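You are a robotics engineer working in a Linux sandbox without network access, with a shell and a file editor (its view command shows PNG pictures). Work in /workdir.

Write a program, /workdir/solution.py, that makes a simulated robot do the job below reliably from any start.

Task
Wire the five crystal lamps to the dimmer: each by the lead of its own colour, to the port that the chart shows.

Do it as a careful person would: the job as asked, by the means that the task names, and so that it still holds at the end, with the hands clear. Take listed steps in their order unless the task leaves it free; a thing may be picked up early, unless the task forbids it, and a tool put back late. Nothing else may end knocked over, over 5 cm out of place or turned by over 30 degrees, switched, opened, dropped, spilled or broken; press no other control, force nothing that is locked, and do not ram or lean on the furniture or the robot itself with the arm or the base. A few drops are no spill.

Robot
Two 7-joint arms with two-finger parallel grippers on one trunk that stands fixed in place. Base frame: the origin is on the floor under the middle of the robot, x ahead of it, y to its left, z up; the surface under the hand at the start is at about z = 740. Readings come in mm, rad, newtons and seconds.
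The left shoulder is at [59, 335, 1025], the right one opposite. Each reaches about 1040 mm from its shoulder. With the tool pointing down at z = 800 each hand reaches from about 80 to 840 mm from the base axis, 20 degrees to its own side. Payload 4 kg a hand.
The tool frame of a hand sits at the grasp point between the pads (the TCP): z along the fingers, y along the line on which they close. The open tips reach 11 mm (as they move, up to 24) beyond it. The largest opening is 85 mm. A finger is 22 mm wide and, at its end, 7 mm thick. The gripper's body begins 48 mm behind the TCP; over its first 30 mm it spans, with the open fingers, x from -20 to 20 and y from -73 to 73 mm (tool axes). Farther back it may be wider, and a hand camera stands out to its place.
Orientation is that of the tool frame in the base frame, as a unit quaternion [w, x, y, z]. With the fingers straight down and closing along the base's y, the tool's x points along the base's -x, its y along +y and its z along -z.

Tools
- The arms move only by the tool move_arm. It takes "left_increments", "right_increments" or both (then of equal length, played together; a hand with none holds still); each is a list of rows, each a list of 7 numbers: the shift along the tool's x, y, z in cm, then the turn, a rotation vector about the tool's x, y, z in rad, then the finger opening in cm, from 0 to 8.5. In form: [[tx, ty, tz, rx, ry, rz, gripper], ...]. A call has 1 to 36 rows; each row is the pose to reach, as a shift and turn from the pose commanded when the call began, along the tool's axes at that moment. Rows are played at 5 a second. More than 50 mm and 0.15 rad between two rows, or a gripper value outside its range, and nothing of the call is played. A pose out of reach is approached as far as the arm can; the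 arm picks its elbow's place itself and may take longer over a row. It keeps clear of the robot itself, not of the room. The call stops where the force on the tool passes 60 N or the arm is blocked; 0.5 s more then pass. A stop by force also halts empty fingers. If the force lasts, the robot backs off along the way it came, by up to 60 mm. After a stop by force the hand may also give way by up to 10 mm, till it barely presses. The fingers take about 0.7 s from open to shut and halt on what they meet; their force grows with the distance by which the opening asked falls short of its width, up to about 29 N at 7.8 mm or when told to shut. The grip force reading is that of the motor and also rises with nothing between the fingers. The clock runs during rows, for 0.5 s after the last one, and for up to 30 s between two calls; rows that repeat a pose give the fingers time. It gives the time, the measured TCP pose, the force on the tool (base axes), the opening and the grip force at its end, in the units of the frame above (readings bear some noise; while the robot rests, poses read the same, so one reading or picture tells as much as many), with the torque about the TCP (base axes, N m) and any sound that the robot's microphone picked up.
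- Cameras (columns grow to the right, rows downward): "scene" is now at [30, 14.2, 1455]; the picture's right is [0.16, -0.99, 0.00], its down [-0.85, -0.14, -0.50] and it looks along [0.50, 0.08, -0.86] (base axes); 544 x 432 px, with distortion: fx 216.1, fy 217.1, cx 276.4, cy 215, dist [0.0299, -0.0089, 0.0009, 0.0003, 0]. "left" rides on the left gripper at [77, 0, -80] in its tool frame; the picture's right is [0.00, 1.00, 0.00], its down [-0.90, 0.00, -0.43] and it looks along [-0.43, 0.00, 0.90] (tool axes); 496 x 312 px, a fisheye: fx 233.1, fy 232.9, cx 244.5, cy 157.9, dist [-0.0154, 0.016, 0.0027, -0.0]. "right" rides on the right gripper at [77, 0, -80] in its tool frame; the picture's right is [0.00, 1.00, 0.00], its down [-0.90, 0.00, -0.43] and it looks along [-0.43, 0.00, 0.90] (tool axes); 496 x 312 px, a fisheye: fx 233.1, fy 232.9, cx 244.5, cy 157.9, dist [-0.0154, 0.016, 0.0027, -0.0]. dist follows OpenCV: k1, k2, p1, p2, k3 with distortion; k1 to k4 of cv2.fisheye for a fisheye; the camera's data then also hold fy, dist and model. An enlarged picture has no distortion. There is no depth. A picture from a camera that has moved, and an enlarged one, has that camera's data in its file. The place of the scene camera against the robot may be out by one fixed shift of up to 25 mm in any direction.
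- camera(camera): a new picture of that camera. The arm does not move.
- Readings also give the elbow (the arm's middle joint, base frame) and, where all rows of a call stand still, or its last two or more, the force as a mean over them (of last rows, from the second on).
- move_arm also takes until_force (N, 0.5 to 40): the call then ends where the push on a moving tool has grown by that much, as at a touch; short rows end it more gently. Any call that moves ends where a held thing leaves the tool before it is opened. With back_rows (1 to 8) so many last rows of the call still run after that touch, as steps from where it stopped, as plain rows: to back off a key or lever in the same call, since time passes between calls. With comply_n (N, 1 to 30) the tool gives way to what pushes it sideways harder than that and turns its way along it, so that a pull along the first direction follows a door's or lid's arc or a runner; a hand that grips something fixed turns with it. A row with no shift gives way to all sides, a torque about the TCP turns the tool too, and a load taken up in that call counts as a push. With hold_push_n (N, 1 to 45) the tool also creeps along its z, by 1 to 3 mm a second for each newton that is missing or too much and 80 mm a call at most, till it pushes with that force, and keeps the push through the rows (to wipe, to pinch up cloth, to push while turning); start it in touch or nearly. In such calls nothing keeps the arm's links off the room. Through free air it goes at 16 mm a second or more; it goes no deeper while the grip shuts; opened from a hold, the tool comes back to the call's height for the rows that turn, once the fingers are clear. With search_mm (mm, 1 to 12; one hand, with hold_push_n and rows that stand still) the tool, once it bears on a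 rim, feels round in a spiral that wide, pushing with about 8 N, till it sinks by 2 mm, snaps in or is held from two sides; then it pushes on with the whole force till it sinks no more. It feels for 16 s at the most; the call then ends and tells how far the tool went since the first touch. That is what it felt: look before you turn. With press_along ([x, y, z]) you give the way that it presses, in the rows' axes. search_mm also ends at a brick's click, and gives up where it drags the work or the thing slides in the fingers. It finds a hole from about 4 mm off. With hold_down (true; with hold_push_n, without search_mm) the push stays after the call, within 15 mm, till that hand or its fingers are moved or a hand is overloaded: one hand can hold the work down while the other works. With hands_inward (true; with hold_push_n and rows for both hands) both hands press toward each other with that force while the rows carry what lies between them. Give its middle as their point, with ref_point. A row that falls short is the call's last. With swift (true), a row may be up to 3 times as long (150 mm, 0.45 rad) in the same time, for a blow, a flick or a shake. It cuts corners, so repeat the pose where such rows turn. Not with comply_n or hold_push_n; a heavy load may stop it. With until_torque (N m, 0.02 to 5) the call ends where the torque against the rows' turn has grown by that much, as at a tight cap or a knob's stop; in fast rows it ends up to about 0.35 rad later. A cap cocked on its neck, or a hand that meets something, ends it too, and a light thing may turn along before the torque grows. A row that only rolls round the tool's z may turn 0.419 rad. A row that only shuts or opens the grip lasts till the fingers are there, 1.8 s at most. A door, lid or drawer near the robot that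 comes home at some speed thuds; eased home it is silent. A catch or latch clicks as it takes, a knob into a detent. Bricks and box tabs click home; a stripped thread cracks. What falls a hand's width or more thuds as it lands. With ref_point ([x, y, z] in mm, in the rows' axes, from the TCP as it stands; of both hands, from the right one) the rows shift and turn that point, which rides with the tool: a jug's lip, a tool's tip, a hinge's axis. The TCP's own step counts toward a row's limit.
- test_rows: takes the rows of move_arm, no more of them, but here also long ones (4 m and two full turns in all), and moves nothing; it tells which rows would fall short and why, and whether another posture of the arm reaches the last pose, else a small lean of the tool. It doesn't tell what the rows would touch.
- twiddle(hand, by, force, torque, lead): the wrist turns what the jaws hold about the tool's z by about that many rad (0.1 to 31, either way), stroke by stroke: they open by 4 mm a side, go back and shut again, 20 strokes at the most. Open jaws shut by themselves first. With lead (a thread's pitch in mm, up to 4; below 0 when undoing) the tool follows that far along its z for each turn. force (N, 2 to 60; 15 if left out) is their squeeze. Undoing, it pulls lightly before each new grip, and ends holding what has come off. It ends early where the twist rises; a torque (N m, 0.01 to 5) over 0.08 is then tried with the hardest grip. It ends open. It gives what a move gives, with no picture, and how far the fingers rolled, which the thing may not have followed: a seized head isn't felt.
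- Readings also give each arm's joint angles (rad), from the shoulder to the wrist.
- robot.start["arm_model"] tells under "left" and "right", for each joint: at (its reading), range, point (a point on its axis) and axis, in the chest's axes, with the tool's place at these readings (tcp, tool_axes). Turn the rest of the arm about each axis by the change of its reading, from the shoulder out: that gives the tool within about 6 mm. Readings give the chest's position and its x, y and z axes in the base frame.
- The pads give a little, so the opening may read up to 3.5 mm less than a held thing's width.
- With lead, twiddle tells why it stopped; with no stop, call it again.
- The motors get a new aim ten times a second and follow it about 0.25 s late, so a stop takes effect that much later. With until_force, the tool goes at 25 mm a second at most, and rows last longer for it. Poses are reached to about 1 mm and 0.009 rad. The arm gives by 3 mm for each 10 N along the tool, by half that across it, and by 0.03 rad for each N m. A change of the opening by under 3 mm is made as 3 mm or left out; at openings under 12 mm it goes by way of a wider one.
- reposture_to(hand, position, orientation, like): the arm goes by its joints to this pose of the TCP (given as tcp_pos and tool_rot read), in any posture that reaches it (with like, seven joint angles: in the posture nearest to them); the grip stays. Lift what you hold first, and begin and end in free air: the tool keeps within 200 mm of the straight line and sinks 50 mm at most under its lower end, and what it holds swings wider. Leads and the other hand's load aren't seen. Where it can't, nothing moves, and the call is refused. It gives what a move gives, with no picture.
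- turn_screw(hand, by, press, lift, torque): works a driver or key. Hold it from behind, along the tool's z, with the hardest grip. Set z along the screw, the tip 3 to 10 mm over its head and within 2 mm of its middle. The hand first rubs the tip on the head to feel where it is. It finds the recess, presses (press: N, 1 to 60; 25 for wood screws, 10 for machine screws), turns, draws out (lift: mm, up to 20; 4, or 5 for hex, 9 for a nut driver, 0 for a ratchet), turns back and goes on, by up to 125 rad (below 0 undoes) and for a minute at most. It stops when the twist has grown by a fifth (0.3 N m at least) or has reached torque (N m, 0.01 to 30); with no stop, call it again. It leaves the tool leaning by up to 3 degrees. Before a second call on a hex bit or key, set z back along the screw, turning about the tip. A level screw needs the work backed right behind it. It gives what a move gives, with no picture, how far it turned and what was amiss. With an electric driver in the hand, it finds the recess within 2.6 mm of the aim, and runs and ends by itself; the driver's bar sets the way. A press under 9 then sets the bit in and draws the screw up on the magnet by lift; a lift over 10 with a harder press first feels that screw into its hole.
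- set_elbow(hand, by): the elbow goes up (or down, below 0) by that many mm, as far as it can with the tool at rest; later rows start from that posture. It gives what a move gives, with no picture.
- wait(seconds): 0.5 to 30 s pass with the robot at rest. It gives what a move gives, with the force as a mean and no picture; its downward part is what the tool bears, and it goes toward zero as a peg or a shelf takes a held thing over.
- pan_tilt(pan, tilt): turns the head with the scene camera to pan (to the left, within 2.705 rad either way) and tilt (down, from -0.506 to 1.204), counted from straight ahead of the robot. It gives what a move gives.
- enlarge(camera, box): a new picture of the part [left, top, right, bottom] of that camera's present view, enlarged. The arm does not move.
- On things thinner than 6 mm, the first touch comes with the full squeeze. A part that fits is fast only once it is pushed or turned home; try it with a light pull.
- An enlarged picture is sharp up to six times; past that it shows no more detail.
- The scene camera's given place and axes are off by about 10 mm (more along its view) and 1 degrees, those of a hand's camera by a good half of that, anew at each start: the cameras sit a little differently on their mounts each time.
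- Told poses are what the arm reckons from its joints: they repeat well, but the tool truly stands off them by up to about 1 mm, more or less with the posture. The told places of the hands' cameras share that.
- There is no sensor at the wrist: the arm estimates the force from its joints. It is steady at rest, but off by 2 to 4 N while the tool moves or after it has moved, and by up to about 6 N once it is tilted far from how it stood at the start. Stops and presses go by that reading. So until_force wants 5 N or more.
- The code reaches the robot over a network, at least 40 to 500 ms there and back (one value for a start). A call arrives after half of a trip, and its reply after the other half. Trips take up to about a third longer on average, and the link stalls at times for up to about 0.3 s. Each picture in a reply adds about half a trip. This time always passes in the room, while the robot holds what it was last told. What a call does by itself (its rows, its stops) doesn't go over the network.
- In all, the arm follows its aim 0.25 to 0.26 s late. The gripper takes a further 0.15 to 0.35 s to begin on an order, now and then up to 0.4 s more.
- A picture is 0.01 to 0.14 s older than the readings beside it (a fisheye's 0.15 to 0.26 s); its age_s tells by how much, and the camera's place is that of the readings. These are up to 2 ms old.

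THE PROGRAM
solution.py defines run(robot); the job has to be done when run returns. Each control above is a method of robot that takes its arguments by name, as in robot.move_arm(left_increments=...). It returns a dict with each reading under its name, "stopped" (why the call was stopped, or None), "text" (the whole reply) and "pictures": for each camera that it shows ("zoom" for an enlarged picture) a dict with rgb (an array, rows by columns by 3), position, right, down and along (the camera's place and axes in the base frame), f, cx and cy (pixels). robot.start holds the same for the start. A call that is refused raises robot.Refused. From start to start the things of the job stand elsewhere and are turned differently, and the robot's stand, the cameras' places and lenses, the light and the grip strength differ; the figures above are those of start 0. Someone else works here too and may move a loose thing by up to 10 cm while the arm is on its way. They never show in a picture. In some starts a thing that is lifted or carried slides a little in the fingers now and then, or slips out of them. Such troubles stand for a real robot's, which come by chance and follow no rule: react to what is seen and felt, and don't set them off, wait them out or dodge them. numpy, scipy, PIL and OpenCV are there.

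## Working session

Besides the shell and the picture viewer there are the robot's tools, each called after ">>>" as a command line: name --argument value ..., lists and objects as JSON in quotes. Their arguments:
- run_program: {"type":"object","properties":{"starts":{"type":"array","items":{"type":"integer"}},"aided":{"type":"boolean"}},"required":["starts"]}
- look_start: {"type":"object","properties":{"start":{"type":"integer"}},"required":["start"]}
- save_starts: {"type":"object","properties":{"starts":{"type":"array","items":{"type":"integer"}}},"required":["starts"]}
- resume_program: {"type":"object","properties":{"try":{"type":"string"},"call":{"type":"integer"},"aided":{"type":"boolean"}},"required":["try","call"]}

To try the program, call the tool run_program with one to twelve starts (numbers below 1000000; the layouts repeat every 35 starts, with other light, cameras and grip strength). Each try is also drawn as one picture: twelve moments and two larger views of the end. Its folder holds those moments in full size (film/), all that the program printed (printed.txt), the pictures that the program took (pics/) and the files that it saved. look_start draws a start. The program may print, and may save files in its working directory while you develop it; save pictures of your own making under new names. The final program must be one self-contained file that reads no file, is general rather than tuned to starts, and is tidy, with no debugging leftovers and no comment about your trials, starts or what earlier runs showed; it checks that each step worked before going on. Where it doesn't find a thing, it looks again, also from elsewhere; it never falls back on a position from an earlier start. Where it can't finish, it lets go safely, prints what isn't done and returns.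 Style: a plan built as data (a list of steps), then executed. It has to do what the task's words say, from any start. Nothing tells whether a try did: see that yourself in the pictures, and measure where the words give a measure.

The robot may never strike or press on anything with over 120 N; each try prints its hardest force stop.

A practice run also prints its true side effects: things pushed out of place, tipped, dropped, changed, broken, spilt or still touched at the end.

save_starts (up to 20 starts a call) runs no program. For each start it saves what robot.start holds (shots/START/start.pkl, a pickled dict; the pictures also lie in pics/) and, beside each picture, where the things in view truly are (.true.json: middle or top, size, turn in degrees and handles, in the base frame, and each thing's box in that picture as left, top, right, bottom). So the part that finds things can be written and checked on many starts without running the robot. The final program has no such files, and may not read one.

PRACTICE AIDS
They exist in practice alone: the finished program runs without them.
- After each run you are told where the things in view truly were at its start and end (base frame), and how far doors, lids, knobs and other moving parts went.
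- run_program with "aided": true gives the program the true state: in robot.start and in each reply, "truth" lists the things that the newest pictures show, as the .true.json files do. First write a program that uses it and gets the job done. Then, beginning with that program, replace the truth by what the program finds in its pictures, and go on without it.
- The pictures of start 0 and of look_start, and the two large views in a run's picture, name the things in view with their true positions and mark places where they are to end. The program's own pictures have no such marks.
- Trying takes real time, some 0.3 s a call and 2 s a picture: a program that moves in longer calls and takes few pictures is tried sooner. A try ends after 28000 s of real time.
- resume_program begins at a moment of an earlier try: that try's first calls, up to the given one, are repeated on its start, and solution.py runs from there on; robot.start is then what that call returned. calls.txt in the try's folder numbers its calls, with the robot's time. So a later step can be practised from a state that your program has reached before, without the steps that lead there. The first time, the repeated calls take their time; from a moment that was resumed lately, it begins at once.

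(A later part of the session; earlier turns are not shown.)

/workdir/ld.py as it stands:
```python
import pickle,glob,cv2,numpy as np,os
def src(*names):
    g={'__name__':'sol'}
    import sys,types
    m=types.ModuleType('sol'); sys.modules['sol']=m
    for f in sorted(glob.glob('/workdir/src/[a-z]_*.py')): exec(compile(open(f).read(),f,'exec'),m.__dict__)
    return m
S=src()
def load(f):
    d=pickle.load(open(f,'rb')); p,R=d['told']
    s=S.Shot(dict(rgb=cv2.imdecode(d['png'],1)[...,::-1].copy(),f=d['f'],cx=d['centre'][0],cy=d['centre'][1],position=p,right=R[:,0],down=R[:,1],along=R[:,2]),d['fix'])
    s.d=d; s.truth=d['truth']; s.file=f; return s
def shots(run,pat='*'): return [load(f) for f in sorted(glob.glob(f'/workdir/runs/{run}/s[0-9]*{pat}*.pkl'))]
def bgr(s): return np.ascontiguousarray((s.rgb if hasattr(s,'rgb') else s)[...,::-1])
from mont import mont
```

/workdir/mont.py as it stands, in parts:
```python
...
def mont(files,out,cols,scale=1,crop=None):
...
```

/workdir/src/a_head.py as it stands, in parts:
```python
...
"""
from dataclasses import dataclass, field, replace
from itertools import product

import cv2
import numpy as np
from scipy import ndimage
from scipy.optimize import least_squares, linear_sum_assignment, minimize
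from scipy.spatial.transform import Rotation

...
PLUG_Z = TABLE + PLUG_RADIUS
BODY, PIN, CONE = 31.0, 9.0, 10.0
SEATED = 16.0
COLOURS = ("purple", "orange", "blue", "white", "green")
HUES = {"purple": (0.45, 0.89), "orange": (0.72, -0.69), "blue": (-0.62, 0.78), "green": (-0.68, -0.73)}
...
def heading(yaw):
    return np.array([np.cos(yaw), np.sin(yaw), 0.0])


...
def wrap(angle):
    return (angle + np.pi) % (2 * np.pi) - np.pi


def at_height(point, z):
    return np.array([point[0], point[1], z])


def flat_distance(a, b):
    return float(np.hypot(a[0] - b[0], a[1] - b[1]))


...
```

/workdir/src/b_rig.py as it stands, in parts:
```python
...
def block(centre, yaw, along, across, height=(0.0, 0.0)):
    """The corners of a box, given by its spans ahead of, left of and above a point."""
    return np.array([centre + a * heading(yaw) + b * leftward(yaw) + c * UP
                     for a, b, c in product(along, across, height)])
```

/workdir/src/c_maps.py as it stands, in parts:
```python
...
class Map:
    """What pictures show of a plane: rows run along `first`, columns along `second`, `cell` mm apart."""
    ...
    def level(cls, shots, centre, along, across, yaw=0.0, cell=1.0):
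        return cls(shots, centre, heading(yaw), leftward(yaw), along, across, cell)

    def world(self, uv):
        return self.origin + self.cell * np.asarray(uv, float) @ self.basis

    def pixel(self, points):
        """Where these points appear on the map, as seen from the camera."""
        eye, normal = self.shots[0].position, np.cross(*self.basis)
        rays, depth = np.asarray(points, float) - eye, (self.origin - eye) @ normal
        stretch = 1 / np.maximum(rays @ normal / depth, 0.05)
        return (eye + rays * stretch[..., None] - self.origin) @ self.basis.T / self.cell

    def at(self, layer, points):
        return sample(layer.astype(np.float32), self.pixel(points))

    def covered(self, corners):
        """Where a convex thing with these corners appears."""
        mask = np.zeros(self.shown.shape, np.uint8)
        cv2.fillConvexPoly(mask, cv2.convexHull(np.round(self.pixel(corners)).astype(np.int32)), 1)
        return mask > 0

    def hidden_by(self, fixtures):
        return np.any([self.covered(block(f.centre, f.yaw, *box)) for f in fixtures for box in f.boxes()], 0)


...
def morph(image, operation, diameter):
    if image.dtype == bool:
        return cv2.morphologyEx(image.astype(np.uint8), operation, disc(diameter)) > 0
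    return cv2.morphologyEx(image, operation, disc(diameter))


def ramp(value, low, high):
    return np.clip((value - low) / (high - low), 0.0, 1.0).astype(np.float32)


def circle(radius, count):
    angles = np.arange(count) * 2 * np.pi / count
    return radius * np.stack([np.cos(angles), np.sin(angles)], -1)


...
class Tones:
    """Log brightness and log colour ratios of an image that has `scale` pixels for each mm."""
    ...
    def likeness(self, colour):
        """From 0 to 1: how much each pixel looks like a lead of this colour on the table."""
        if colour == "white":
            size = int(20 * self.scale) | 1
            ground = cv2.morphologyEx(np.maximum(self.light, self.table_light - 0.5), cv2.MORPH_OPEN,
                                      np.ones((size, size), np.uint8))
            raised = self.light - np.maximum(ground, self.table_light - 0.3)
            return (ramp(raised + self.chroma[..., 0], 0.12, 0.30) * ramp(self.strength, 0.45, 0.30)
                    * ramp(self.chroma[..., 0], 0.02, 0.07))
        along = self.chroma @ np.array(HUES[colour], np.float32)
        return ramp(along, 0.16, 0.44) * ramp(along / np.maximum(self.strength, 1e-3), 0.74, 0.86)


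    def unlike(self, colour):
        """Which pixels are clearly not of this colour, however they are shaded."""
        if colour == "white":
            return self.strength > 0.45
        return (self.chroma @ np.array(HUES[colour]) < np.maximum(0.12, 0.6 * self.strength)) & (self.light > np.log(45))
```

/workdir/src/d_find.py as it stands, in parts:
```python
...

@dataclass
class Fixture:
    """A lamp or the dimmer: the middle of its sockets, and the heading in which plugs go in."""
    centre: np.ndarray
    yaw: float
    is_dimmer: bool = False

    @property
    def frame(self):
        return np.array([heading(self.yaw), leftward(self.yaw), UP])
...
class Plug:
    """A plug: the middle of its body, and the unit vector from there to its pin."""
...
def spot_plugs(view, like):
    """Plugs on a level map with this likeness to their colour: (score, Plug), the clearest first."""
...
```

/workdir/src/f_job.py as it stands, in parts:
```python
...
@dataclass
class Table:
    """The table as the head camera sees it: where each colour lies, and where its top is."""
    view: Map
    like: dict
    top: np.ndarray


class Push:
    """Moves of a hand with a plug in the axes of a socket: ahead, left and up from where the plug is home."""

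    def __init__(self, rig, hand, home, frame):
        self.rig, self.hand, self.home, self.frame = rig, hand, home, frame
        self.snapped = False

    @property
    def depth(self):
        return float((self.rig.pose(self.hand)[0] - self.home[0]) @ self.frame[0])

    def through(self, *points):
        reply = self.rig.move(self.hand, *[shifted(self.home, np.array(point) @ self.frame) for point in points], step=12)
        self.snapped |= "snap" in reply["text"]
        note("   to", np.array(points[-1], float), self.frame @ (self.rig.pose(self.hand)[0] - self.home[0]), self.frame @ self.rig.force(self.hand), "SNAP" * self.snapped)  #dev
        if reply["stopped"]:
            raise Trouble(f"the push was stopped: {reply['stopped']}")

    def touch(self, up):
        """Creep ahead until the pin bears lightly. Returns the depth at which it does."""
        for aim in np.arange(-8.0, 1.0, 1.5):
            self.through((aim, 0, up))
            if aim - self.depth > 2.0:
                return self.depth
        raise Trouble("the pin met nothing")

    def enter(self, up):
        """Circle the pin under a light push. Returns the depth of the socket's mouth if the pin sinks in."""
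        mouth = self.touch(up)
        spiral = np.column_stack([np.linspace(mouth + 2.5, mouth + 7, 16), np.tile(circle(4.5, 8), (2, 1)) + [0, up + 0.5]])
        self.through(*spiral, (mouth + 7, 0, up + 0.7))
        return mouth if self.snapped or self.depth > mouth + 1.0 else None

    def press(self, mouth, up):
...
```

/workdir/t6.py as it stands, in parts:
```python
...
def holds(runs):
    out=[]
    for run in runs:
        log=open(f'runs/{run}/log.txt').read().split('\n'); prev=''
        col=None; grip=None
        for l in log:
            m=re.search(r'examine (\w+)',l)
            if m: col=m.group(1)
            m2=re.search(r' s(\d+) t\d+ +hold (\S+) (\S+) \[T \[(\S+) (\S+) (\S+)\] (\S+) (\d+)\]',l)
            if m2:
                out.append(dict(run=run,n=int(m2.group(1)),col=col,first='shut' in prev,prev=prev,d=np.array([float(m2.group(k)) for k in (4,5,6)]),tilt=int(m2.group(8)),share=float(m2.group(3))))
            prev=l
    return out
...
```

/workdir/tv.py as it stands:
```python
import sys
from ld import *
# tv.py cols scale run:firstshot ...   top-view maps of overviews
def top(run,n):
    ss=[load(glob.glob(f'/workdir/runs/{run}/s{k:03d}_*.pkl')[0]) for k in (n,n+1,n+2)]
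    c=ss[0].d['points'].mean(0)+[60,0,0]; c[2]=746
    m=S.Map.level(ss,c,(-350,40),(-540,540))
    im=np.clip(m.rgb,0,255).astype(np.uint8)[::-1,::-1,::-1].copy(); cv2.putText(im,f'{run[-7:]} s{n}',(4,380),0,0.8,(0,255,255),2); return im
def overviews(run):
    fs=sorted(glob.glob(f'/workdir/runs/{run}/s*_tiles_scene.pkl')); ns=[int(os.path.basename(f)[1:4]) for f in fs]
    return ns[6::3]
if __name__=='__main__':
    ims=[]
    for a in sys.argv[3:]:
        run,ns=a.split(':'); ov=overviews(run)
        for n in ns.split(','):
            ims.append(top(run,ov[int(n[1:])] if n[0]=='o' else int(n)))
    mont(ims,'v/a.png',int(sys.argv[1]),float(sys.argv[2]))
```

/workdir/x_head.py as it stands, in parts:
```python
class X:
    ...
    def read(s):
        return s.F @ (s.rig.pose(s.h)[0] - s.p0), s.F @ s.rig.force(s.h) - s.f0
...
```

```bash
cd /workdir; cp -r src src_old2; python3 - <<'E'
import re
p='src/a_head.py'; s=open(p).read()
s=s.replace("from itertools import product\n","from itertools import permutations, product\n").replace("from dataclasses import dataclass, field, replace","from dataclasses import dataclass, replace")
s=s.replace("from scipy import ndimage\n","from scipy import ndimage, sparse\n").replace("from scipy.spatial.transform import Rotation","from scipy.sparse.csgraph import dijkstra\nfrom scipy.spatial import cKDTree\nfrom scipy.spatial.transform import Rotation")
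s=s.replace("SEATED = 16.0\n","SEATED = 16.0                        # from a socket's face to the middle of a plug that is home\nLEAD = 480.0                         # the length of a lead\n")
open(p,'w').write(s)
p='src/d_find.py'; s=open(p).read()
s+='''

class Table:
    """The table as the head camera sees it: where its top is, and where each colour lies."""

    def __init__(self, shots, dimmer, fixtures):
        self.view = view = Map.level(shots, at_height(dimmer.centre, PLUG_Z), (-380, 130), (-620, 620))
        tones = Tones(view.rgb)
        free = view.shown & ~view.hidden_by(fixtures)
        bare = free & (tones.strength < 0.13) & (np.abs(tones.light - tones.table_light) < 0.5)
        self.top = morph(morph(morph(bare, cv2.MORPH_OPEN, 5), cv2.MORPH_CLOSE, 45), cv2.MORPH_OPEN, 45)
        wood = morph(morph(tones.chroma @ HUES["orange"] > 0.16, cv2.MORPH_OPEN, 25), cv2.MORPH_DILATE, 9)
        free &= morph(self.top | ~free, cv2.MORPH_DILATE, 31) & ~wood
        self.like = {colour: tones.likeness(colour) * free for colour in COLOURS}
        self.mask = {colour: without_specks(like > 0.4, 20) for colour, like in self.like.items()}

    def others(self, colour):
        return np.any([mask for other, mask in self.mask.items() if other != colour], 0)

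    def room(self, taken):
        """For each point of the map, how far it is from what is taken and from the table's edges."""
        return cv2.distanceTransform((self.top & ~taken).astype(np.uint8), cv2.DIST_L2, 3)

    def trail(self, colour, start):
        """Points along a lead, from near this start to its farthest visible part, through under other leads."""
        own, others = self.mask[colour], self.others(colour)
        bridges = morph(others, cv2.MORPH_DILATE, 7) & (self.distance(own) < 28)
        cells = 2 * np.argwhere((morph(own, cv2.MORPH_DILATE, 7) | bridges)[::2, ::2])
        points, seen = self.view.world(cells[:, ::-1]), own[tuple(cells.T)]
        gaps = np.where(seen, np.linalg.norm(points - at_height(start, PLUG_Z), axis=1), np.inf)
        if not seen.any() or gaps.min() > 30:
            return np.zeros((0, 3))
        cost = np.where(seen, 1 + 1 / (0.3 + self.distance(~own)[tuple(cells.T)]), np.where(others[tuple(cells.T)], 3, 5))
        a, b = cKDTree(cells).query_pairs(4.6, output_type="ndarray").T
        weights = np.linalg.norm(cells[a] - cells[b], axis=1) * (cost[a] + cost[b])
        graph = sparse.coo_matrix((weights, (a, b)), shape=(len(cells),) * 2)
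        far, before = dijkstra(graph, directed=False, indices=np.argmin(gaps), return_predecessors=True)
        way = [np.argmax(np.where(seen & np.isfinite(far), far, -1))]
        while before[way[-1]] >= 0:
            way.append(before[way[-1]])
        way = ndimage.gaussian_filter1d(points[way[::-1]], 1.0, axis=0, mode="nearest")
        run = np.r_[0, np.cumsum(np.linalg.norm(np.diff(way, axis=0), axis=1))]
        return np.stack([np.interp(np.arange(run[-1]), run, way[:, k]) for k in range(3)], -1)

    @staticmethod
    def distance(mask):
        return cv2.distanceTransform((~mask).astype(np.uint8), cv2.DIST_L2, 3)

    def pieces(self, colour):
        """The trails, a point for each mm, of the visible pieces of this lead."""
        rest, found = self.mask[colour].copy(), []
        while rest.sum() > 150 and len(found) < 3:
            labels, _ = ndimage.label(rest)
            largest = labels == 1 + np.argmax(np.bincount(labels[rest] - 1))
            way = self.trail(colour, self.view.world(np.argwhere(largest)[0, ::-1]))
            way = self.trail(colour, way[-1]) if len(way) else way
            rest &= ~largest
            if len(way) > 70 and not any(flat_distance(way[0], end) < 10 for other in found for end in other[[0, -1]]):
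                found.append(way)
                line = np.zeros(rest.shape, np.uint8)
                cv2.polylines(line, [np.round(self.view.pixel(way)).astype(np.int32)], False, 1, 25)
                rest &= line == 0
        return found


def without_specks(mask, area):
    labels, _ = ndimage.label(mask, np.ones((3, 3)))
    return mask & (np.bincount(labels.ravel())[labels] >= area)
'''
open(p,'w').write(s)
s=open('src/f_job.py').read()
s=s.replace('''@dataclass
class Table:
    """The table as the head camera sees it: where each colour lies, and where its top is."""
    view: Map
    like: dict
    top: np.ndarray


''','')
open('src/f_job.py','w').write(s)
E
cat > t9.py <<'E'
from ld import *
from tv import overviews
import time,sys
BG=dict(purple=(255,0,200),orange=(0,200,255),blue=(255,200,0),white=(0,0,0),green=(0,255,0))
def table(run,n):
    ss=[load(glob.glob(f'/workdir/runs/{run}/s{k:03d}_*.pkl')[0]) for k in (n,n+1,n+2)]
    T={t['name']:t for s in ss for t in (s.truth or [])}
    log=open(f'runs/{run}/log.txt').read()
    import re
    line=[l for l in log.split('\n') if ' head [' in l][0]
    fx=[S.Fixture(np.array([float(x),float(y),770.]),np.radians(float(a))) for x,y,a in re.findall(r'\(([-\d.]+),([-\d.]+),770.0\|([-\d.]+)\)',line)]
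    x,y,a=re.findall(r'\(([-\d.]+),([-\d.]+),770.0\|([-\d.]+)\)',[l for l in log.split('\n') if ' cal ' in l][-1])[0]
    d=S.Fixture(np.array([float(x),float(y),770.]),np.radians(float(a)),True)
    t=S.Table(ss,d,[d]+fx); t.truth=[t for s in ss for t in (s.truth or [])]; t.dimmer=d; t.lamps=dict(zip(re.findall(r'(\w+):\(',line),fx)); t.shots=ss
    return t
if __name__=='__main__':
  ims=[]
  for a in sys.argv[3:]:
    run,ns=a.split(':'); ov=overviews(run)
    for n in ns.split(','):
        t0=time.time(); t=table(run,ov[int(n)]); t1=time.time()
        im=np.clip(t.view.rgb,0,255).astype(np.uint8)[...,::-1].copy(); out=[]
        for c in S.COLOURS:
            for w in t.pieces(c):
                uv=np.round(t.view.pixel(w)).astype(np.int32); cv2.polylines(im,[uv],False,BG[c],1)
                for e in uv[[0,-1]]: cv2.circle(im,tuple(map(int,e)),7,BG[c],2)
                out.append((c[:2],len(w),{o[:2]:int((t.view.at(t.mask[o],w)>.5).sum()) for o in S.COLOURS if o!=c and (t.view.at(t.mask[o],w)>.5).any()}))
        print(run[-1],n,'%.1f %.1f'%(t1-t0,time.time()-t1),str(out).replace("'","").replace(", {}",""))
        ims.append(im[::-1,::-1][70:].copy())
  mont(ims,'v/a.png',int(sys.argv[1]),float(sys.argv[2]))
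E
python3 t9.py 2 0.64 028_start0:0 028_start1:0,-1 028_start2:0 028_start3:0,-1 028_start4:-1 028_start5:0,-1 028_start7:-1
```

```text
0 0 0.4 0.3 [(pu, 227), (pu, 196), (or, 216), (or, 246, {pu: 6, bl: 3}), (bl, 555, {pu: 6, or: 8}), (wh, 547), (wh, 119, {or: 57}), (gr, 551, {pu: 5})]
1 0 0.3 0.3 [(pu, 549, {wh: 5, gr: 4}), (or, 268), (or, 246), (bl, 542), (wh, 550, {pu: 6}), (gr, 549)]
1 -1 0.3 0.1 [(pu, 378, {or: 3, bl: 5, wh: 6}), (or, 512), (bl, 474), (wh, 804, {pu: 104, or: 143, bl: 10, gr: 8}), (gr, 487, {pu: 4, bl: 5, wh: 4})]
2 0 0.3 0.2 [(pu, 231), (pu, 217), (or, 545, {pu: 5, gr: 5}), (bl, 550), (wh, 229), (wh, 165), (wh, 445, {pu: 6, or: 258, gr: 4}), (gr, 544, {pu: 6, or: 19})]
3 0 0.3 0.2 [(pu, 540, {gr: 4}), (or, 542, {pu: 5, bl: 1, gr: 4}), (bl, 194), (bl, 156, {pu: 3}), (wh, 243), (wh, 205), (wh, 422, {pu: 4, or: 252, bl: 4, gr: 9}), (gr, 223), (gr, 222, {or: 8})]
3 -1 0.3 0.2 [(pu, 517, {or: 5, bl: 12, wh: 27}), (or, 520, {wh: 6}), (bl, 381, {pu: 5}), (wh, 333, {or: 112, bl: 4}), (wh, 126, {or: 77}), (gr, 391, {pu: 3, bl: 6})]
4 -1 0.3 0.2 [(pu, 511, {or: 5, bl: 7, wh: 6, gr: 3}), (or, 519, {wh: 12}), (bl, 478), (wh, 410, {pu: 6, or: 116, bl: 3}), (gr, 491, {bl: 6, wh: 10})]
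5 0 0.3 0.2 [(pu, 551), (or, 549, {gr: 7}), (bl, 540), (wh, 539, {or: 50}), (wh, 564, {or: 380, gr: 7}), (gr, 542, {or: 7})]
5 -1 0.3 0.4 [(pu, 506, {bl: 6, wh: 21}), (or, 531, {pu: 12, bl: 1, wh: 8}), (bl, 463, {pu: 7}), (wh, 806, {pu: 11, or: 111, bl: 9}), (gr, 484, {pu: 5, bl: 6, wh: 5})]
7 -1 0.3 0.2 [(pu, 516, {bl: 12, gr: 3}), (or, 523), (bl, 468), (wh, 511, {bl: 7, gr: 9}), (wh, 347, {or: 260}), (gr, 488, {bl: 6, wh: 8})]
```

View /workdir/v/a.png

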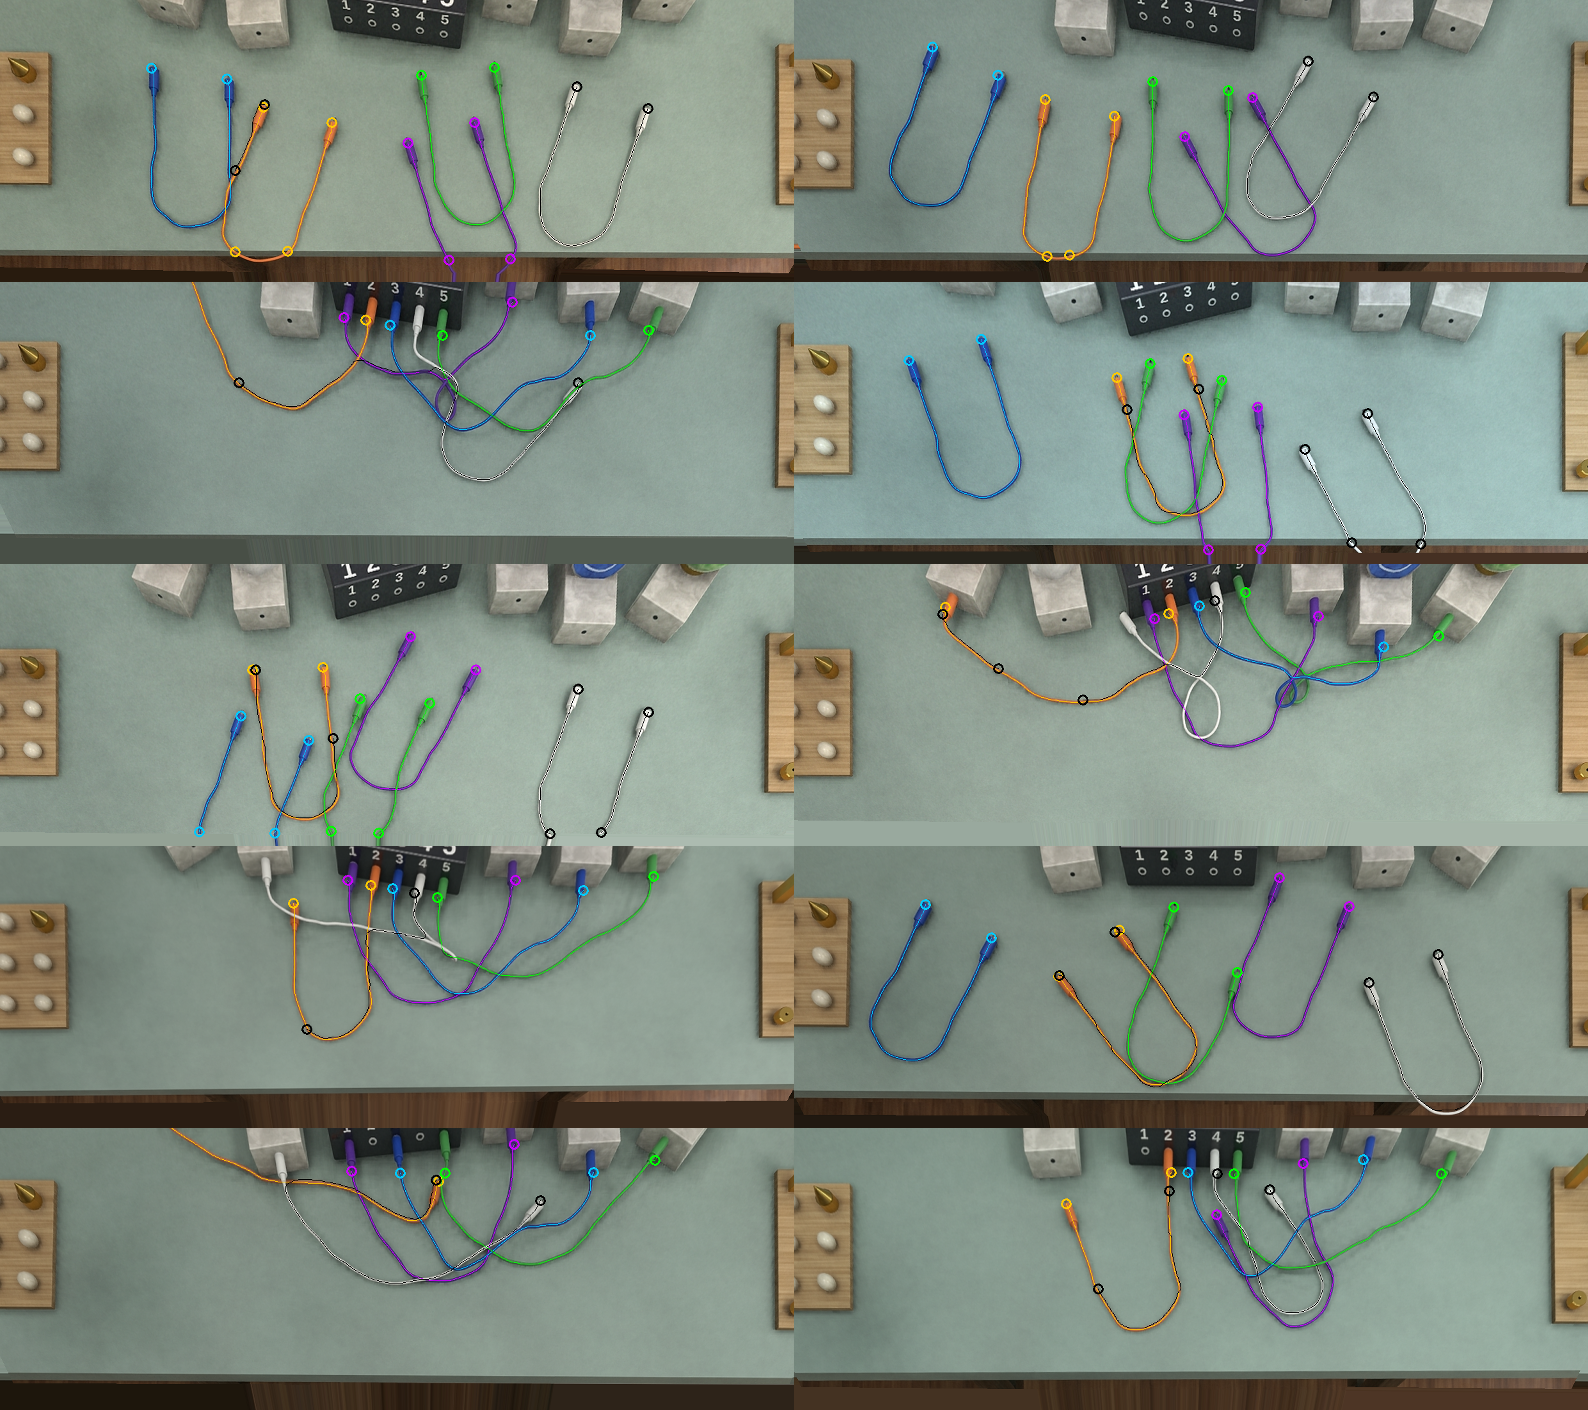

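```bash
cd /workdir; python3 - <<'E'
p='src/a_head.py'; s=open(p).read()
s=s.replace("LEAD = 480.0                         # the length of a lead","LEAD = 545.0                         # the length of a lead with its plugs")
open(p,'w').write(s)
p='src/c_maps.py'; s=open(p).read()
s=s.replace('''            return (ramp(raised + self.chroma[..., 0], 0.12, 0.30) * ramp(self.strength, 0.45, 0.30)
                    * ramp(self.chroma[..., 0], 0.02, 0.07))
''','''            fringe = morph(self.likeness("orange") > 0.6, cv2.MORPH_DILATE, 4 + self.scale)
            return (ramp(raised + self.chroma[..., 0], 0.12, 0.30) * ramp(self.strength, 0.45, 0.30)
                    * ramp(self.chroma[..., 0], 0.02, 0.07) * ~fringe)
''').replace("0.86)\n\n\n    def unlike","0.86)\n\n    def unlike")
open(p,'w').write(s)
p='src/d_find.py'; s=open(p).read()
s=s.replace('''

def without_specks(''','''
    def plugs(self, colour, seats):
        """The loose plugs of a lead that has these plugs home: those seen clearly, else the free ends of its cord."""
        like = self.like[colour].copy()
        for seat in seats:
            like[self.view.covered(block(seat.centre, seat.yaw, (-29, 19), (-12, 12), (-8, 8)))] = 0
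        found = [plug for score, plug in spot_plugs(self.view, like)[:5]
                 if score > 1.0 and len(self.trail(colour, plug.centre)) > 60]
        if len(found) + len(seats) < 2:
            known = [plug.centre for plug in found] + [self.view.world(self.view.pixel(seat.centre)) for seat in seats]
            ends = [way for piece in self.pieces(colour) for way in (piece, piece[::-1])
                    if all(flat_distance(way[0], point) > 42 for point in known)]
            inland = self.room(False)
            for way in sorted(ends, key=lambda way: -self.view.at(inland, way[:1])[0]):
                axis = (way[6] - way[36]) / np.linalg.norm(way[6] - way[36])
                found.append(Plug(way[15], axis))
        return found[:2 - len(seats)]

    def crossings(self, colour):
        """For each colour, how many mm of this lead it covers."""
        ways = np.concatenate(self.pieces(colour) + [np.zeros((0, 3))])
        return {other: int((self.view.at(self.mask[other], ways) > 0.5).sum()) for other in COLOURS}


def without_specks(''').replace("(self.top & ~taken)","(self.top & np.logical_not(taken))")
open(p,'w').write(s)
E
cat > t10.py <<'E'
from t9 import *
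import re
for k in map(int,sys.argv[1:]):
    run=f'028_start{k}'; res=[]
    for i,n in enumerate(overviews(run)):
        t=table(run,n)
        for c in S.COLOURS:
            T={tuple(x['centre']):x for x in t.truth if x['name']==c+' plug'}.values()
            seats=[S.Plug(np.array(x['centre'],float),S.heading(np.radians(x['yaw']+90))) for x in T if abs(x['centre'][2]-770)<2.1]
            for s in seats:
                if s.axis[0]<0: s.axis=-s.axis
            loose=[x for x in T if abs(x['centre'][2]-770)>=2.1]
            if len(T)<2 or not loose: continue
            P=t.plugs(c,seats)
            for x in loose:
                d=[S.flat_distance(p.centre,x['centre']) for p in P] or [999]; j=int(np.argmin(d))
                a=abs(np.degrees(S.wrap(2*(P[j].yaw-np.radians(x['yaw']+90)))/2)) if P else 99
                res.append((i,c[:2],round(d[j]),round(a),x['centre']))
    print(k,len(res),np.median([r[2] for r in res]),[r for r in res if r[2]>12 or r[3]>25],flush=True)
E
(python3 t10.py 0 1 2 3 > o1.txt &  python3 t10.py 4 5 7 6 > o2.txt; wait); cat o1.txt o2.txt | cut -c1-900; python3 t9.py 2 0.64 028_start0:0 028_start1:0 028_start2:0 028_start3:0 028_start4:0 028_start5:0 028_start6:0 028_start7:0
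```

```text
0 57 3.0 [(9, 'bl', 14, 2, [541.0, 407.0, 747.0])]
1 79 4.0 [(2, 'pu', 14, 6, [602.0, -73.0, 747.0]), (4, 'wh', 13, 7, [598.0, -241.0, 747.0])]
2 92 5.0 [(2, 'pu', 10, 35, [531.0, -61.0, 747.0]), (11, 'bl', 16, 6, [621.0, 407.0, 747.0]), (12, 'bl', 16, 6, [621.0, 407.0, 747.0]), (13, 'bl', 16, 6, [621.0, 407.0, 747.0]), (14, 'bl', 14, 12, [627.0, 410.0, 747.0])]
3 88 5.0 [(4, 'or', 7, 42, [504.0, -203.0, 754.0]), (5, 'or', 5, 42, [504.0, -203.0, 754.0])]
4 88 12.0 [(0, 'or', 13, 1, [542.0, 195.0, 747.0]), (0, 'bl', 17, 1, [510.0, 405.0, 747.0]), (0, 'wh', 16, 4, [489.0, -416.0, 747.0]), (1, 'or', 13, 1, [542.0, 195.0, 747.0]), (1, 'bl', 17, 1, [510.0, 405.0, 747.0]), (1, 'wh', 16, 4, [489.0, -416.0, 747.0]), (2, 'or', 13, 1, [542.0, 195.0, 747.0]), (2, 'bl', 17, 1, [510.0, 405.0, 747.0]), (2, 'wh', 16, 4, [489.0, -416.0, 747.0]), (3, 'or', 13, 1, [542.0, 195.0, 747.0]), (3, 'bl', 17, 1, [510.0, 405.0, 747.0]), (3, 'wh', 16, 4, [489.0, -416.0, 747.0]), (4, 'or', 13, 1, [542.0, 195.0, 747.0]), (4, 'bl', 17, 1, [510.0, 405.0, 747.0]), (4, 'wh', 16, 4, [489.0, -416.0, 747.0]), (5, 'bl', 17, 1, [510.0, 405.0, 747.0]), (5, 'wh', 16, 4, [489.0, -416.0, 747.0]), (6, 'bl', 17, 1, [510.0, 405.0, 747.0]), (6, 'wh', 16, 4, [489.0, -416.0, 747.0]), (7, 'bl', 17, 1, [510.0, 405.0, 747.0]), (7, 'wh', 16, 4, [489.0, -416.0, 747.0]), (8, 'bl', 17, 1, [51
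5 134 2.0 [(11, 'or', 209, 6, [637.0, -14.0, 754.0]), (12, 'or', 209, 6, [637.0, -14.0, 754.0]), (13, 'or', 209, 6, [637.0, -14.0, 754.0])]
7 164 8.0 [(2, 'wh', 14, 2, [599.0, -311.0, 747.0]), (3, 'wh', 14, 2, [599.0, -311.0, 747.0]), (18, 'wh', 13, 3, [613.0, -324.0, 747.0])]
6 122 5.0 [(3, 'or', 318, 69, [526.0, -213.0, 748.0]), (10, 'wh', 66, 51, [458.0, -100.0, 747.0]), (21, 'bl', 4, 45, [345.0, 63.0, 747.0])]
0 0 0.4 0.2 [(pu, 227), (pu, 196), (or, 216), (or, 246, {pu: 6, bl: 3}), (bl, 555, {pu: 6, or: 8}), (wh, 547), (gr, 551, {pu: 5})]
1 0 0.4 0.2 [(pu, 549, {wh: 5, gr: 4}), (or, 268), (or, 246), (bl, 542), (wh, 550, {pu: 6}), (gr, 549)]
2 0 0.4 0.2 [(pu, 231), (pu, 217), (or, 545, {pu: 5, gr: 5}), (bl, 550), (wh, 229), (wh, 165), (gr, 544, {pu: 6, or: 19})]
3 0 0.4 0.2 [(pu, 540, {gr: 4}), (or, 542, {pu: 5, bl: 1, gr: 4}), (bl, 194), (bl, 156, {pu: 3}), (wh, 243), (wh, 205), (gr, 223), (gr, 222, {or: 8})]
4 0 0.4 0.1 [(pu, 525, {gr: 4}), (or, 529), (bl, 528, {or: 7}), (wh, 529), (gr, 525)]
5 0 0.4 0.2 [(pu, 551), (or, 549, {gr: 7}), (bl, 540), (wh, 248), (wh, 206), (gr, 542, {or: 7})]
6 0 0.4 0.3 [(pu, 560, {wh: 8}), (or, 550), (or, 362, {wh: 63}), (or, 103), (bl, 553, {or: 10}), (wh, 231), (wh, 186), (wh, 87, {or: 83}), (gr, 555, {or: 11})]
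7 0 0.3 0.2 [(pu, 533, {wh: 7}), (or, 210), (or, 222, {gr: 6}), (bl, 541), (wh, 530), (gr, 530)]
```

```bash
cd /workdir; cat > t11.py <<'E'
from t9 import *
ims=[]
for a in sys.argv[1:]:
    run,i,c=a.split(':'); t=table(run,overviews(run)[int(i)])
    T={tuple(x['centre']):x for x in t.truth if x['name']==c+' plug'}.values()
    seats=[S.Plug(np.array(x['centre'],float),S.heading(np.radians(x['yaw']+90))) for x in T if abs(x['centre'][2]-770)<2.1]
    for s in seats:
        if s.axis[0]<0: s.axis=-s.axis
    im=np.clip(t.view.rgb,0,255).astype(np.uint8)[...,::-1].copy(); im[t.mask[c]]=(0,0,255)
    print([x['centre'] for x in T],[(round(s,2),p.centre.round()) for s,p in S.spot_plugs(t.view,t.like[c])])
    for p in t.plugs(c,seats): cv2.circle(im,tuple(map(int,t.view.pixel(p.centre))),16,(0,255,255),2)
    ims.append(im[::-1,::-1].copy())
mont(ims,'v/a.png',1,0.8)
E
python3 t11.py 028_start5:11:orange 028_start6:3:orange 028_start6:10:white
```

```text
[[739.0, 384.0, 770.0], [637.0, -14.0, 754.0]] [(1.3, array([ 305., -369.,  747.])), (1.12, array([637., 195., 747.])), (1.1, array([659., 271., 747.])), (1.07, array([619.,  89., 747.])), (1.06, array([605.,  13., 747.])), (1.06, array([629., 133., 747.])), (1.03, array([685., 323., 747.])), (1.01, array([749., 399., 747.])), (1.0, array([719., 387., 747.])), (0.96, array([615.,  51., 747.])), (0.96, array([ 309., -339.,  747.])), (0.95, array([637., 163., 747.])), (0.94, array([703., 359., 747.])), (0.91, array([637., -15., 747.]))]
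[[535.0, 169.0, 747.0], [526.0, -213.0, 748.0]] [(1.49, array([532., 172., 747.])), (1.2, array([ 262., -390.,  747.])), (1.18, array([ 528., -214.,  747.])), (1.12, array([ 264., -286.,  747.])), (1.12, array([ 262., -346.,  747.])), (1.06, array([ 260., -474.,  747.])), (1.02, array([ 262., -442.,  747.])), (0.97, array([480., 100., 747.])), (0.95, array([ 456., -174.,  747.])), (0.95, array([378., -92., 747.])), (0.92, array([ 484., -194.,  747.])), (0.91, array([ 258., -316.,  747.])), (0.91, array([504., 128., 747.])), (0.91, array([424.,  40., 747.])), (0.91, array([ 416., -136.,  747.])), (0.9, array([ 260., -506.,  747.])), (0.89, array([392.,  14., 747.])), (0.88, array([454.,  74., 747.])), (0.83, array([450.,  56., 747.]))]
[[458.0, -100.0, 747.0], [462.0, -316.0, 747.0]] [(1.5, array([ 466., -322.,  747.])), (0.93, array([ 464., -100.,  747.])), (0.89, array([ 436., -316.,  747.]))]
```

View /workdir/v/a.png

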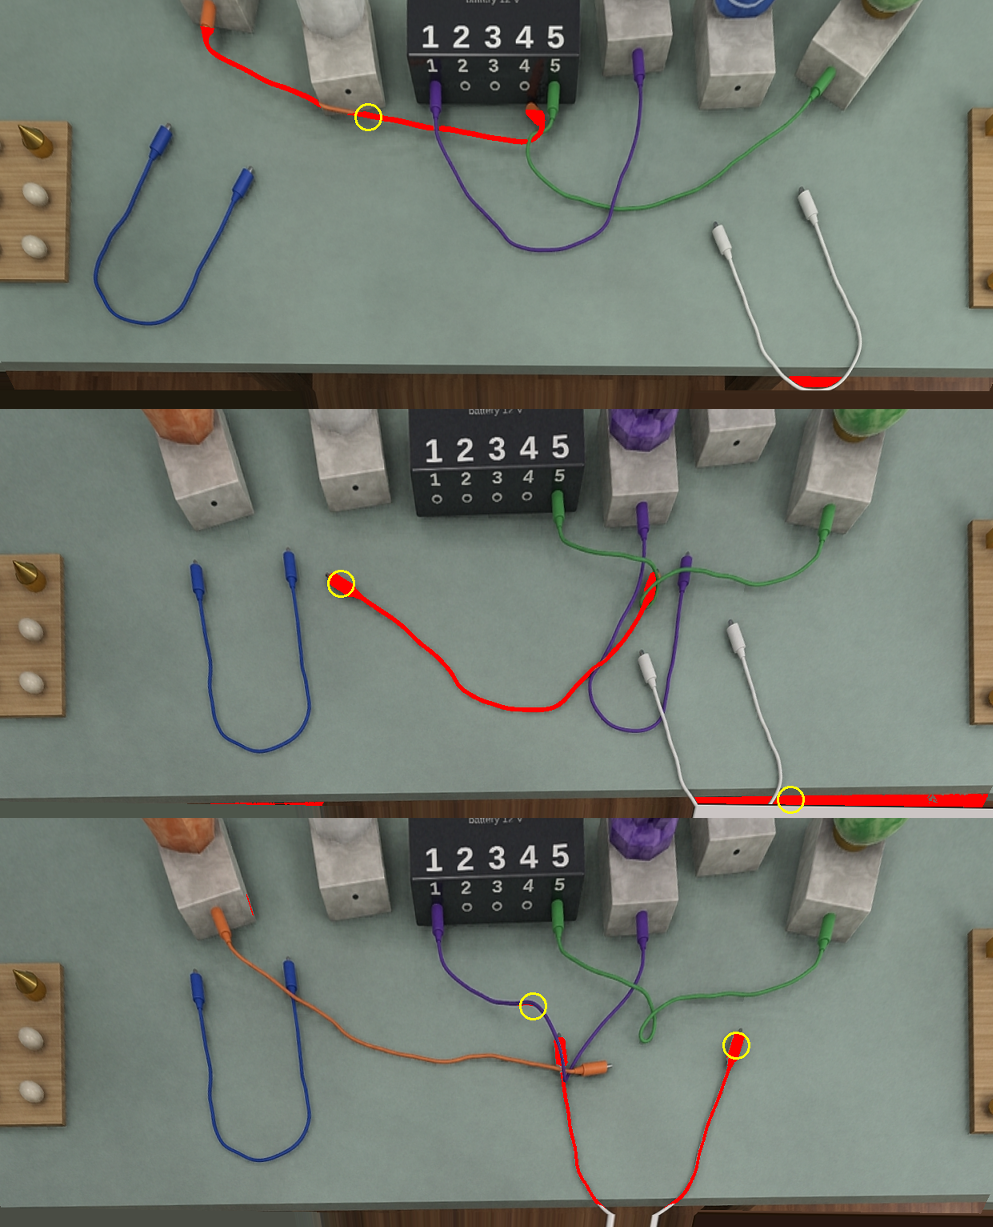

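```bash
cd /workdir; python3 - <<'E'
p='src/d_find.py'; s=open(p).read()
a=s.index("        wood = morph(morph(tones.chroma"); b=s.index("    def others(self")
s=s[:a]+'''        wood = morph(morph(tones.chroma @ HUES["orange"] > 0.16, cv2.MORPH_OPEN, 21), cv2.MORPH_CLOSE, 71)
        free &= view.covered(view.points[::4, ::4][self.top[::4, ::4]]) & ~morph(wood, cv2.MORPH_DILATE, 9)
        self.like = {colour: tones.likeness(colour) * free for colour in COLOURS}
        self.mask = {colour: without_specks(morph(like > 0.35, cv2.MORPH_OPEN, 3), 25) for colour, like in self.like.items()}

'''+s[b:]
a=s.index("    def plugs(self"); b=s.index("    def crossings(")
s=s[:a]+'''    def plugs(self, colour, seats):
        """The loose plugs of a lead that has these plugs home: by their shape, or as the free ends of its cord."""
        spotted = spot_plugs(self.view, self.like[colour])
        found = [(score, plug) for score, plug in spotted if score > 1.3 and len(self.trail(colour, plug.centre)) > 60]
        inland = self.room(False)
        for way in [piece[::order] for piece in self.pieces(colour) for order in (1, -1)]:
            guess = Plug(way[15], (way[6] - way[36]) / np.linalg.norm(way[6] - way[36]))
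            fitting = [(score, plug) for score, plug in spotted
                       if flat_distance(plug.centre, guess.centre) < 16 and plug.axis @ guess.axis > 0.7]
            score, plug = fitting[0] if fitting else (0.8, guess)
            found.append((score + min(0.0, self.view.at(inland, way[:1])[0] / 30 - 0.5), plug))
        homes = [self.view.world(self.view.pixel(seat.centre - 12 * seat.axis)) for seat in seats]
        plugs = []
        for _, plug in sorted(found, key=lambda option: -option[0]):
            if (all(flat_distance(plug.centre, other.centre) > 12 for other in plugs)
                    and all(flat_distance(plug.centre + 10 * plug.axis, home) > 30 for home in homes)):
                plugs.append(plug)
        return plugs[:2 - len(seats)]

'''+s[b:]
open(p,'w').write(s)
E
sed -i 's/r\[2\]>12 or r\[3\]>25/r[2]>20 or r[3]>25/' t10.py
(python3 t10.py 0 1 2 3 > o1.txt &  python3 t10.py 4 5 7 6 > o2.txt; wait); cat o1.txt o2.txt | cut -c1-600;python3 t9.py 2 0.64 028_start0:0 028_start1:0 028_start2:0 028_start3:0 028_start4:0 028_start5:0 028_start6:0 028_start7:0
```

```text
0 57 3.0 []
1 79 4.0 []
2 92 5.0 [(2, 'pu', 50, 20, [531.0, -61.0, 747.0]), (3, 'pu', 80, 15, [532.0, -62.0, 747.0]), (4, 'pu', 146, 83, [541.0, -72.0, 747.0]), (8, 'or', 189, 72, [594.0, 81.0, 747.0])]
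3 88 5.0 [(4, 'or', 7, 42, [504.0, -203.0, 754.0]), (5, 'or', 5, 42, [504.0, -203.0, 754.0]), (6, 'or', 33, 4, [515.0, -193.0, 748.0])]
4 88 12.0 []
5 134 2.0 [(11, 'or', 209, 6, [637.0, -14.0, 754.0]), (12, 'or', 209, 6, [637.0, -14.0, 754.0]), (13, 'or', 209, 6, [637.0, -14.0, 754.0])]
7 164 8.0 []
6 122 5.0 [(21, 'bl', 4, 45, [345.0, 63.0, 747.0])]
0 0 0.5 0.2 [(pu, 218), (pu, 187), (or, 217), (or, 249, {bl: 5}), (bl, 553, {or: 9}), (wh, 547), (gr, 551, {pu: 5})]
1 0 0.5 0.2 [(pu, 549, {wh: 5, gr: 4}), (or, 265), (or, 243), (bl, 540), (wh, 553, {pu: 6}), (gr, 548)]
2 0 0.5 0.2 [(pu, 216), (pu, 204), (or, 547, {pu: 5, gr: 6}), (bl, 550), (wh, 226), (wh, 163), (gr, 544, {pu: 6, or: 19})]
3 0 0.5 0.2 [(pu, 543, {gr: 4}), (or, 539, {bl: 3, gr: 4}), (bl, 194), (bl, 153), (wh, 243), (wh, 205), (gr, 223), (gr, 224, {or: 11})]
4 0 0.5 0.2 [(pu, 525, {gr: 5}), (or, 528), (bl, 530, {or: 6}), (wh, 532), (gr, 526)]
5 0 0.5 0.2 [(pu, 549), (or, 549, {gr: 7}), (bl, 540), (wh, 245), (wh, 204), (gr, 542, {or: 7})]
6 0 0.5 0.3 [(pu, 557, {wh: 7}), (or, 550), (or, 235), (bl, 553, {or: 10}), (wh, 224), (wh, 187), (gr, 552, {or: 15})]
7 0 0.5 0.2 [(pu, 533, {wh: 7}), (or, 219, {gr: 6}), (or, 212, {gr: 14}), (bl, 537), (wh, 531), (gr, 530)]
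```

```bash
cd /workdir; sed -i "s/    ims.append(im\[::-1,::-1\].copy())/    for w in t.pieces(c): cv2.polylines(im,[np.round(t.view.pixel(w)).astype(np.int32)],False,(0,0,0),1)\n    ims.append(im[::-1,::-1][60:,200:1050].copy())/; s/mont(ims,'v\/a.png',1,0.8)/mont(ims,'v\/a.png',2,0.85)/; s/S.spot_plugs(t.view,t.like\[c\])\]/S.spot_plugs(t.view,t.like[c])[:3]]/" t11.py; python3 t11.py 028_start2:2:purple 028_start2:4:purple 028_start2:8:orange 028_start3:6:orange 028_start6:0:orange 028_start5:11:orange
```

```text
[[560.0, -26.0, 747.0], [531.0, -61.0, 747.0]] [(1.5, array([562., -22., 747.])), (1.18, array([522., -60., 747.])), (1.1, array([542., -58., 747.]))]
[[675.0, -101.0, 771.0], [541.0, -72.0, 747.0]] [(1.3, array([550., -68., 747.])), (1.04, array([666., -98., 747.])), (1.0, array([520., -72., 747.]))]
[[648.0, 115.0, 770.0], [594.0, 81.0, 747.0]] [(1.29, array([602.,  86., 747.])), (1.15, array([644., 116., 747.])), (0.99, array([566.,  72., 747.]))]
[[425.0, 91.0, 747.0], [515.0, -193.0, 748.0]] [(1.5, array([427.,  89., 747.])), (0.99, array([ 501., -223.,  747.])), (0.95, array([379.,  -5., 747.]))]
[[529.0, 182.0, 747.0], [459.0, 82.0, 747.0]] [(1.5, array([456.,  80., 747.])), (1.5, array([526., 182., 747.])), (1.15, array([ 264., -286.,  747.]))]
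[[739.0, 384.0, 770.0], [637.0, -14.0, 754.0]] [(1.12, array([637., 195., 747.])), (1.1, array([659., 271., 747.])), (1.07, array([619.,  89., 747.]))]
```

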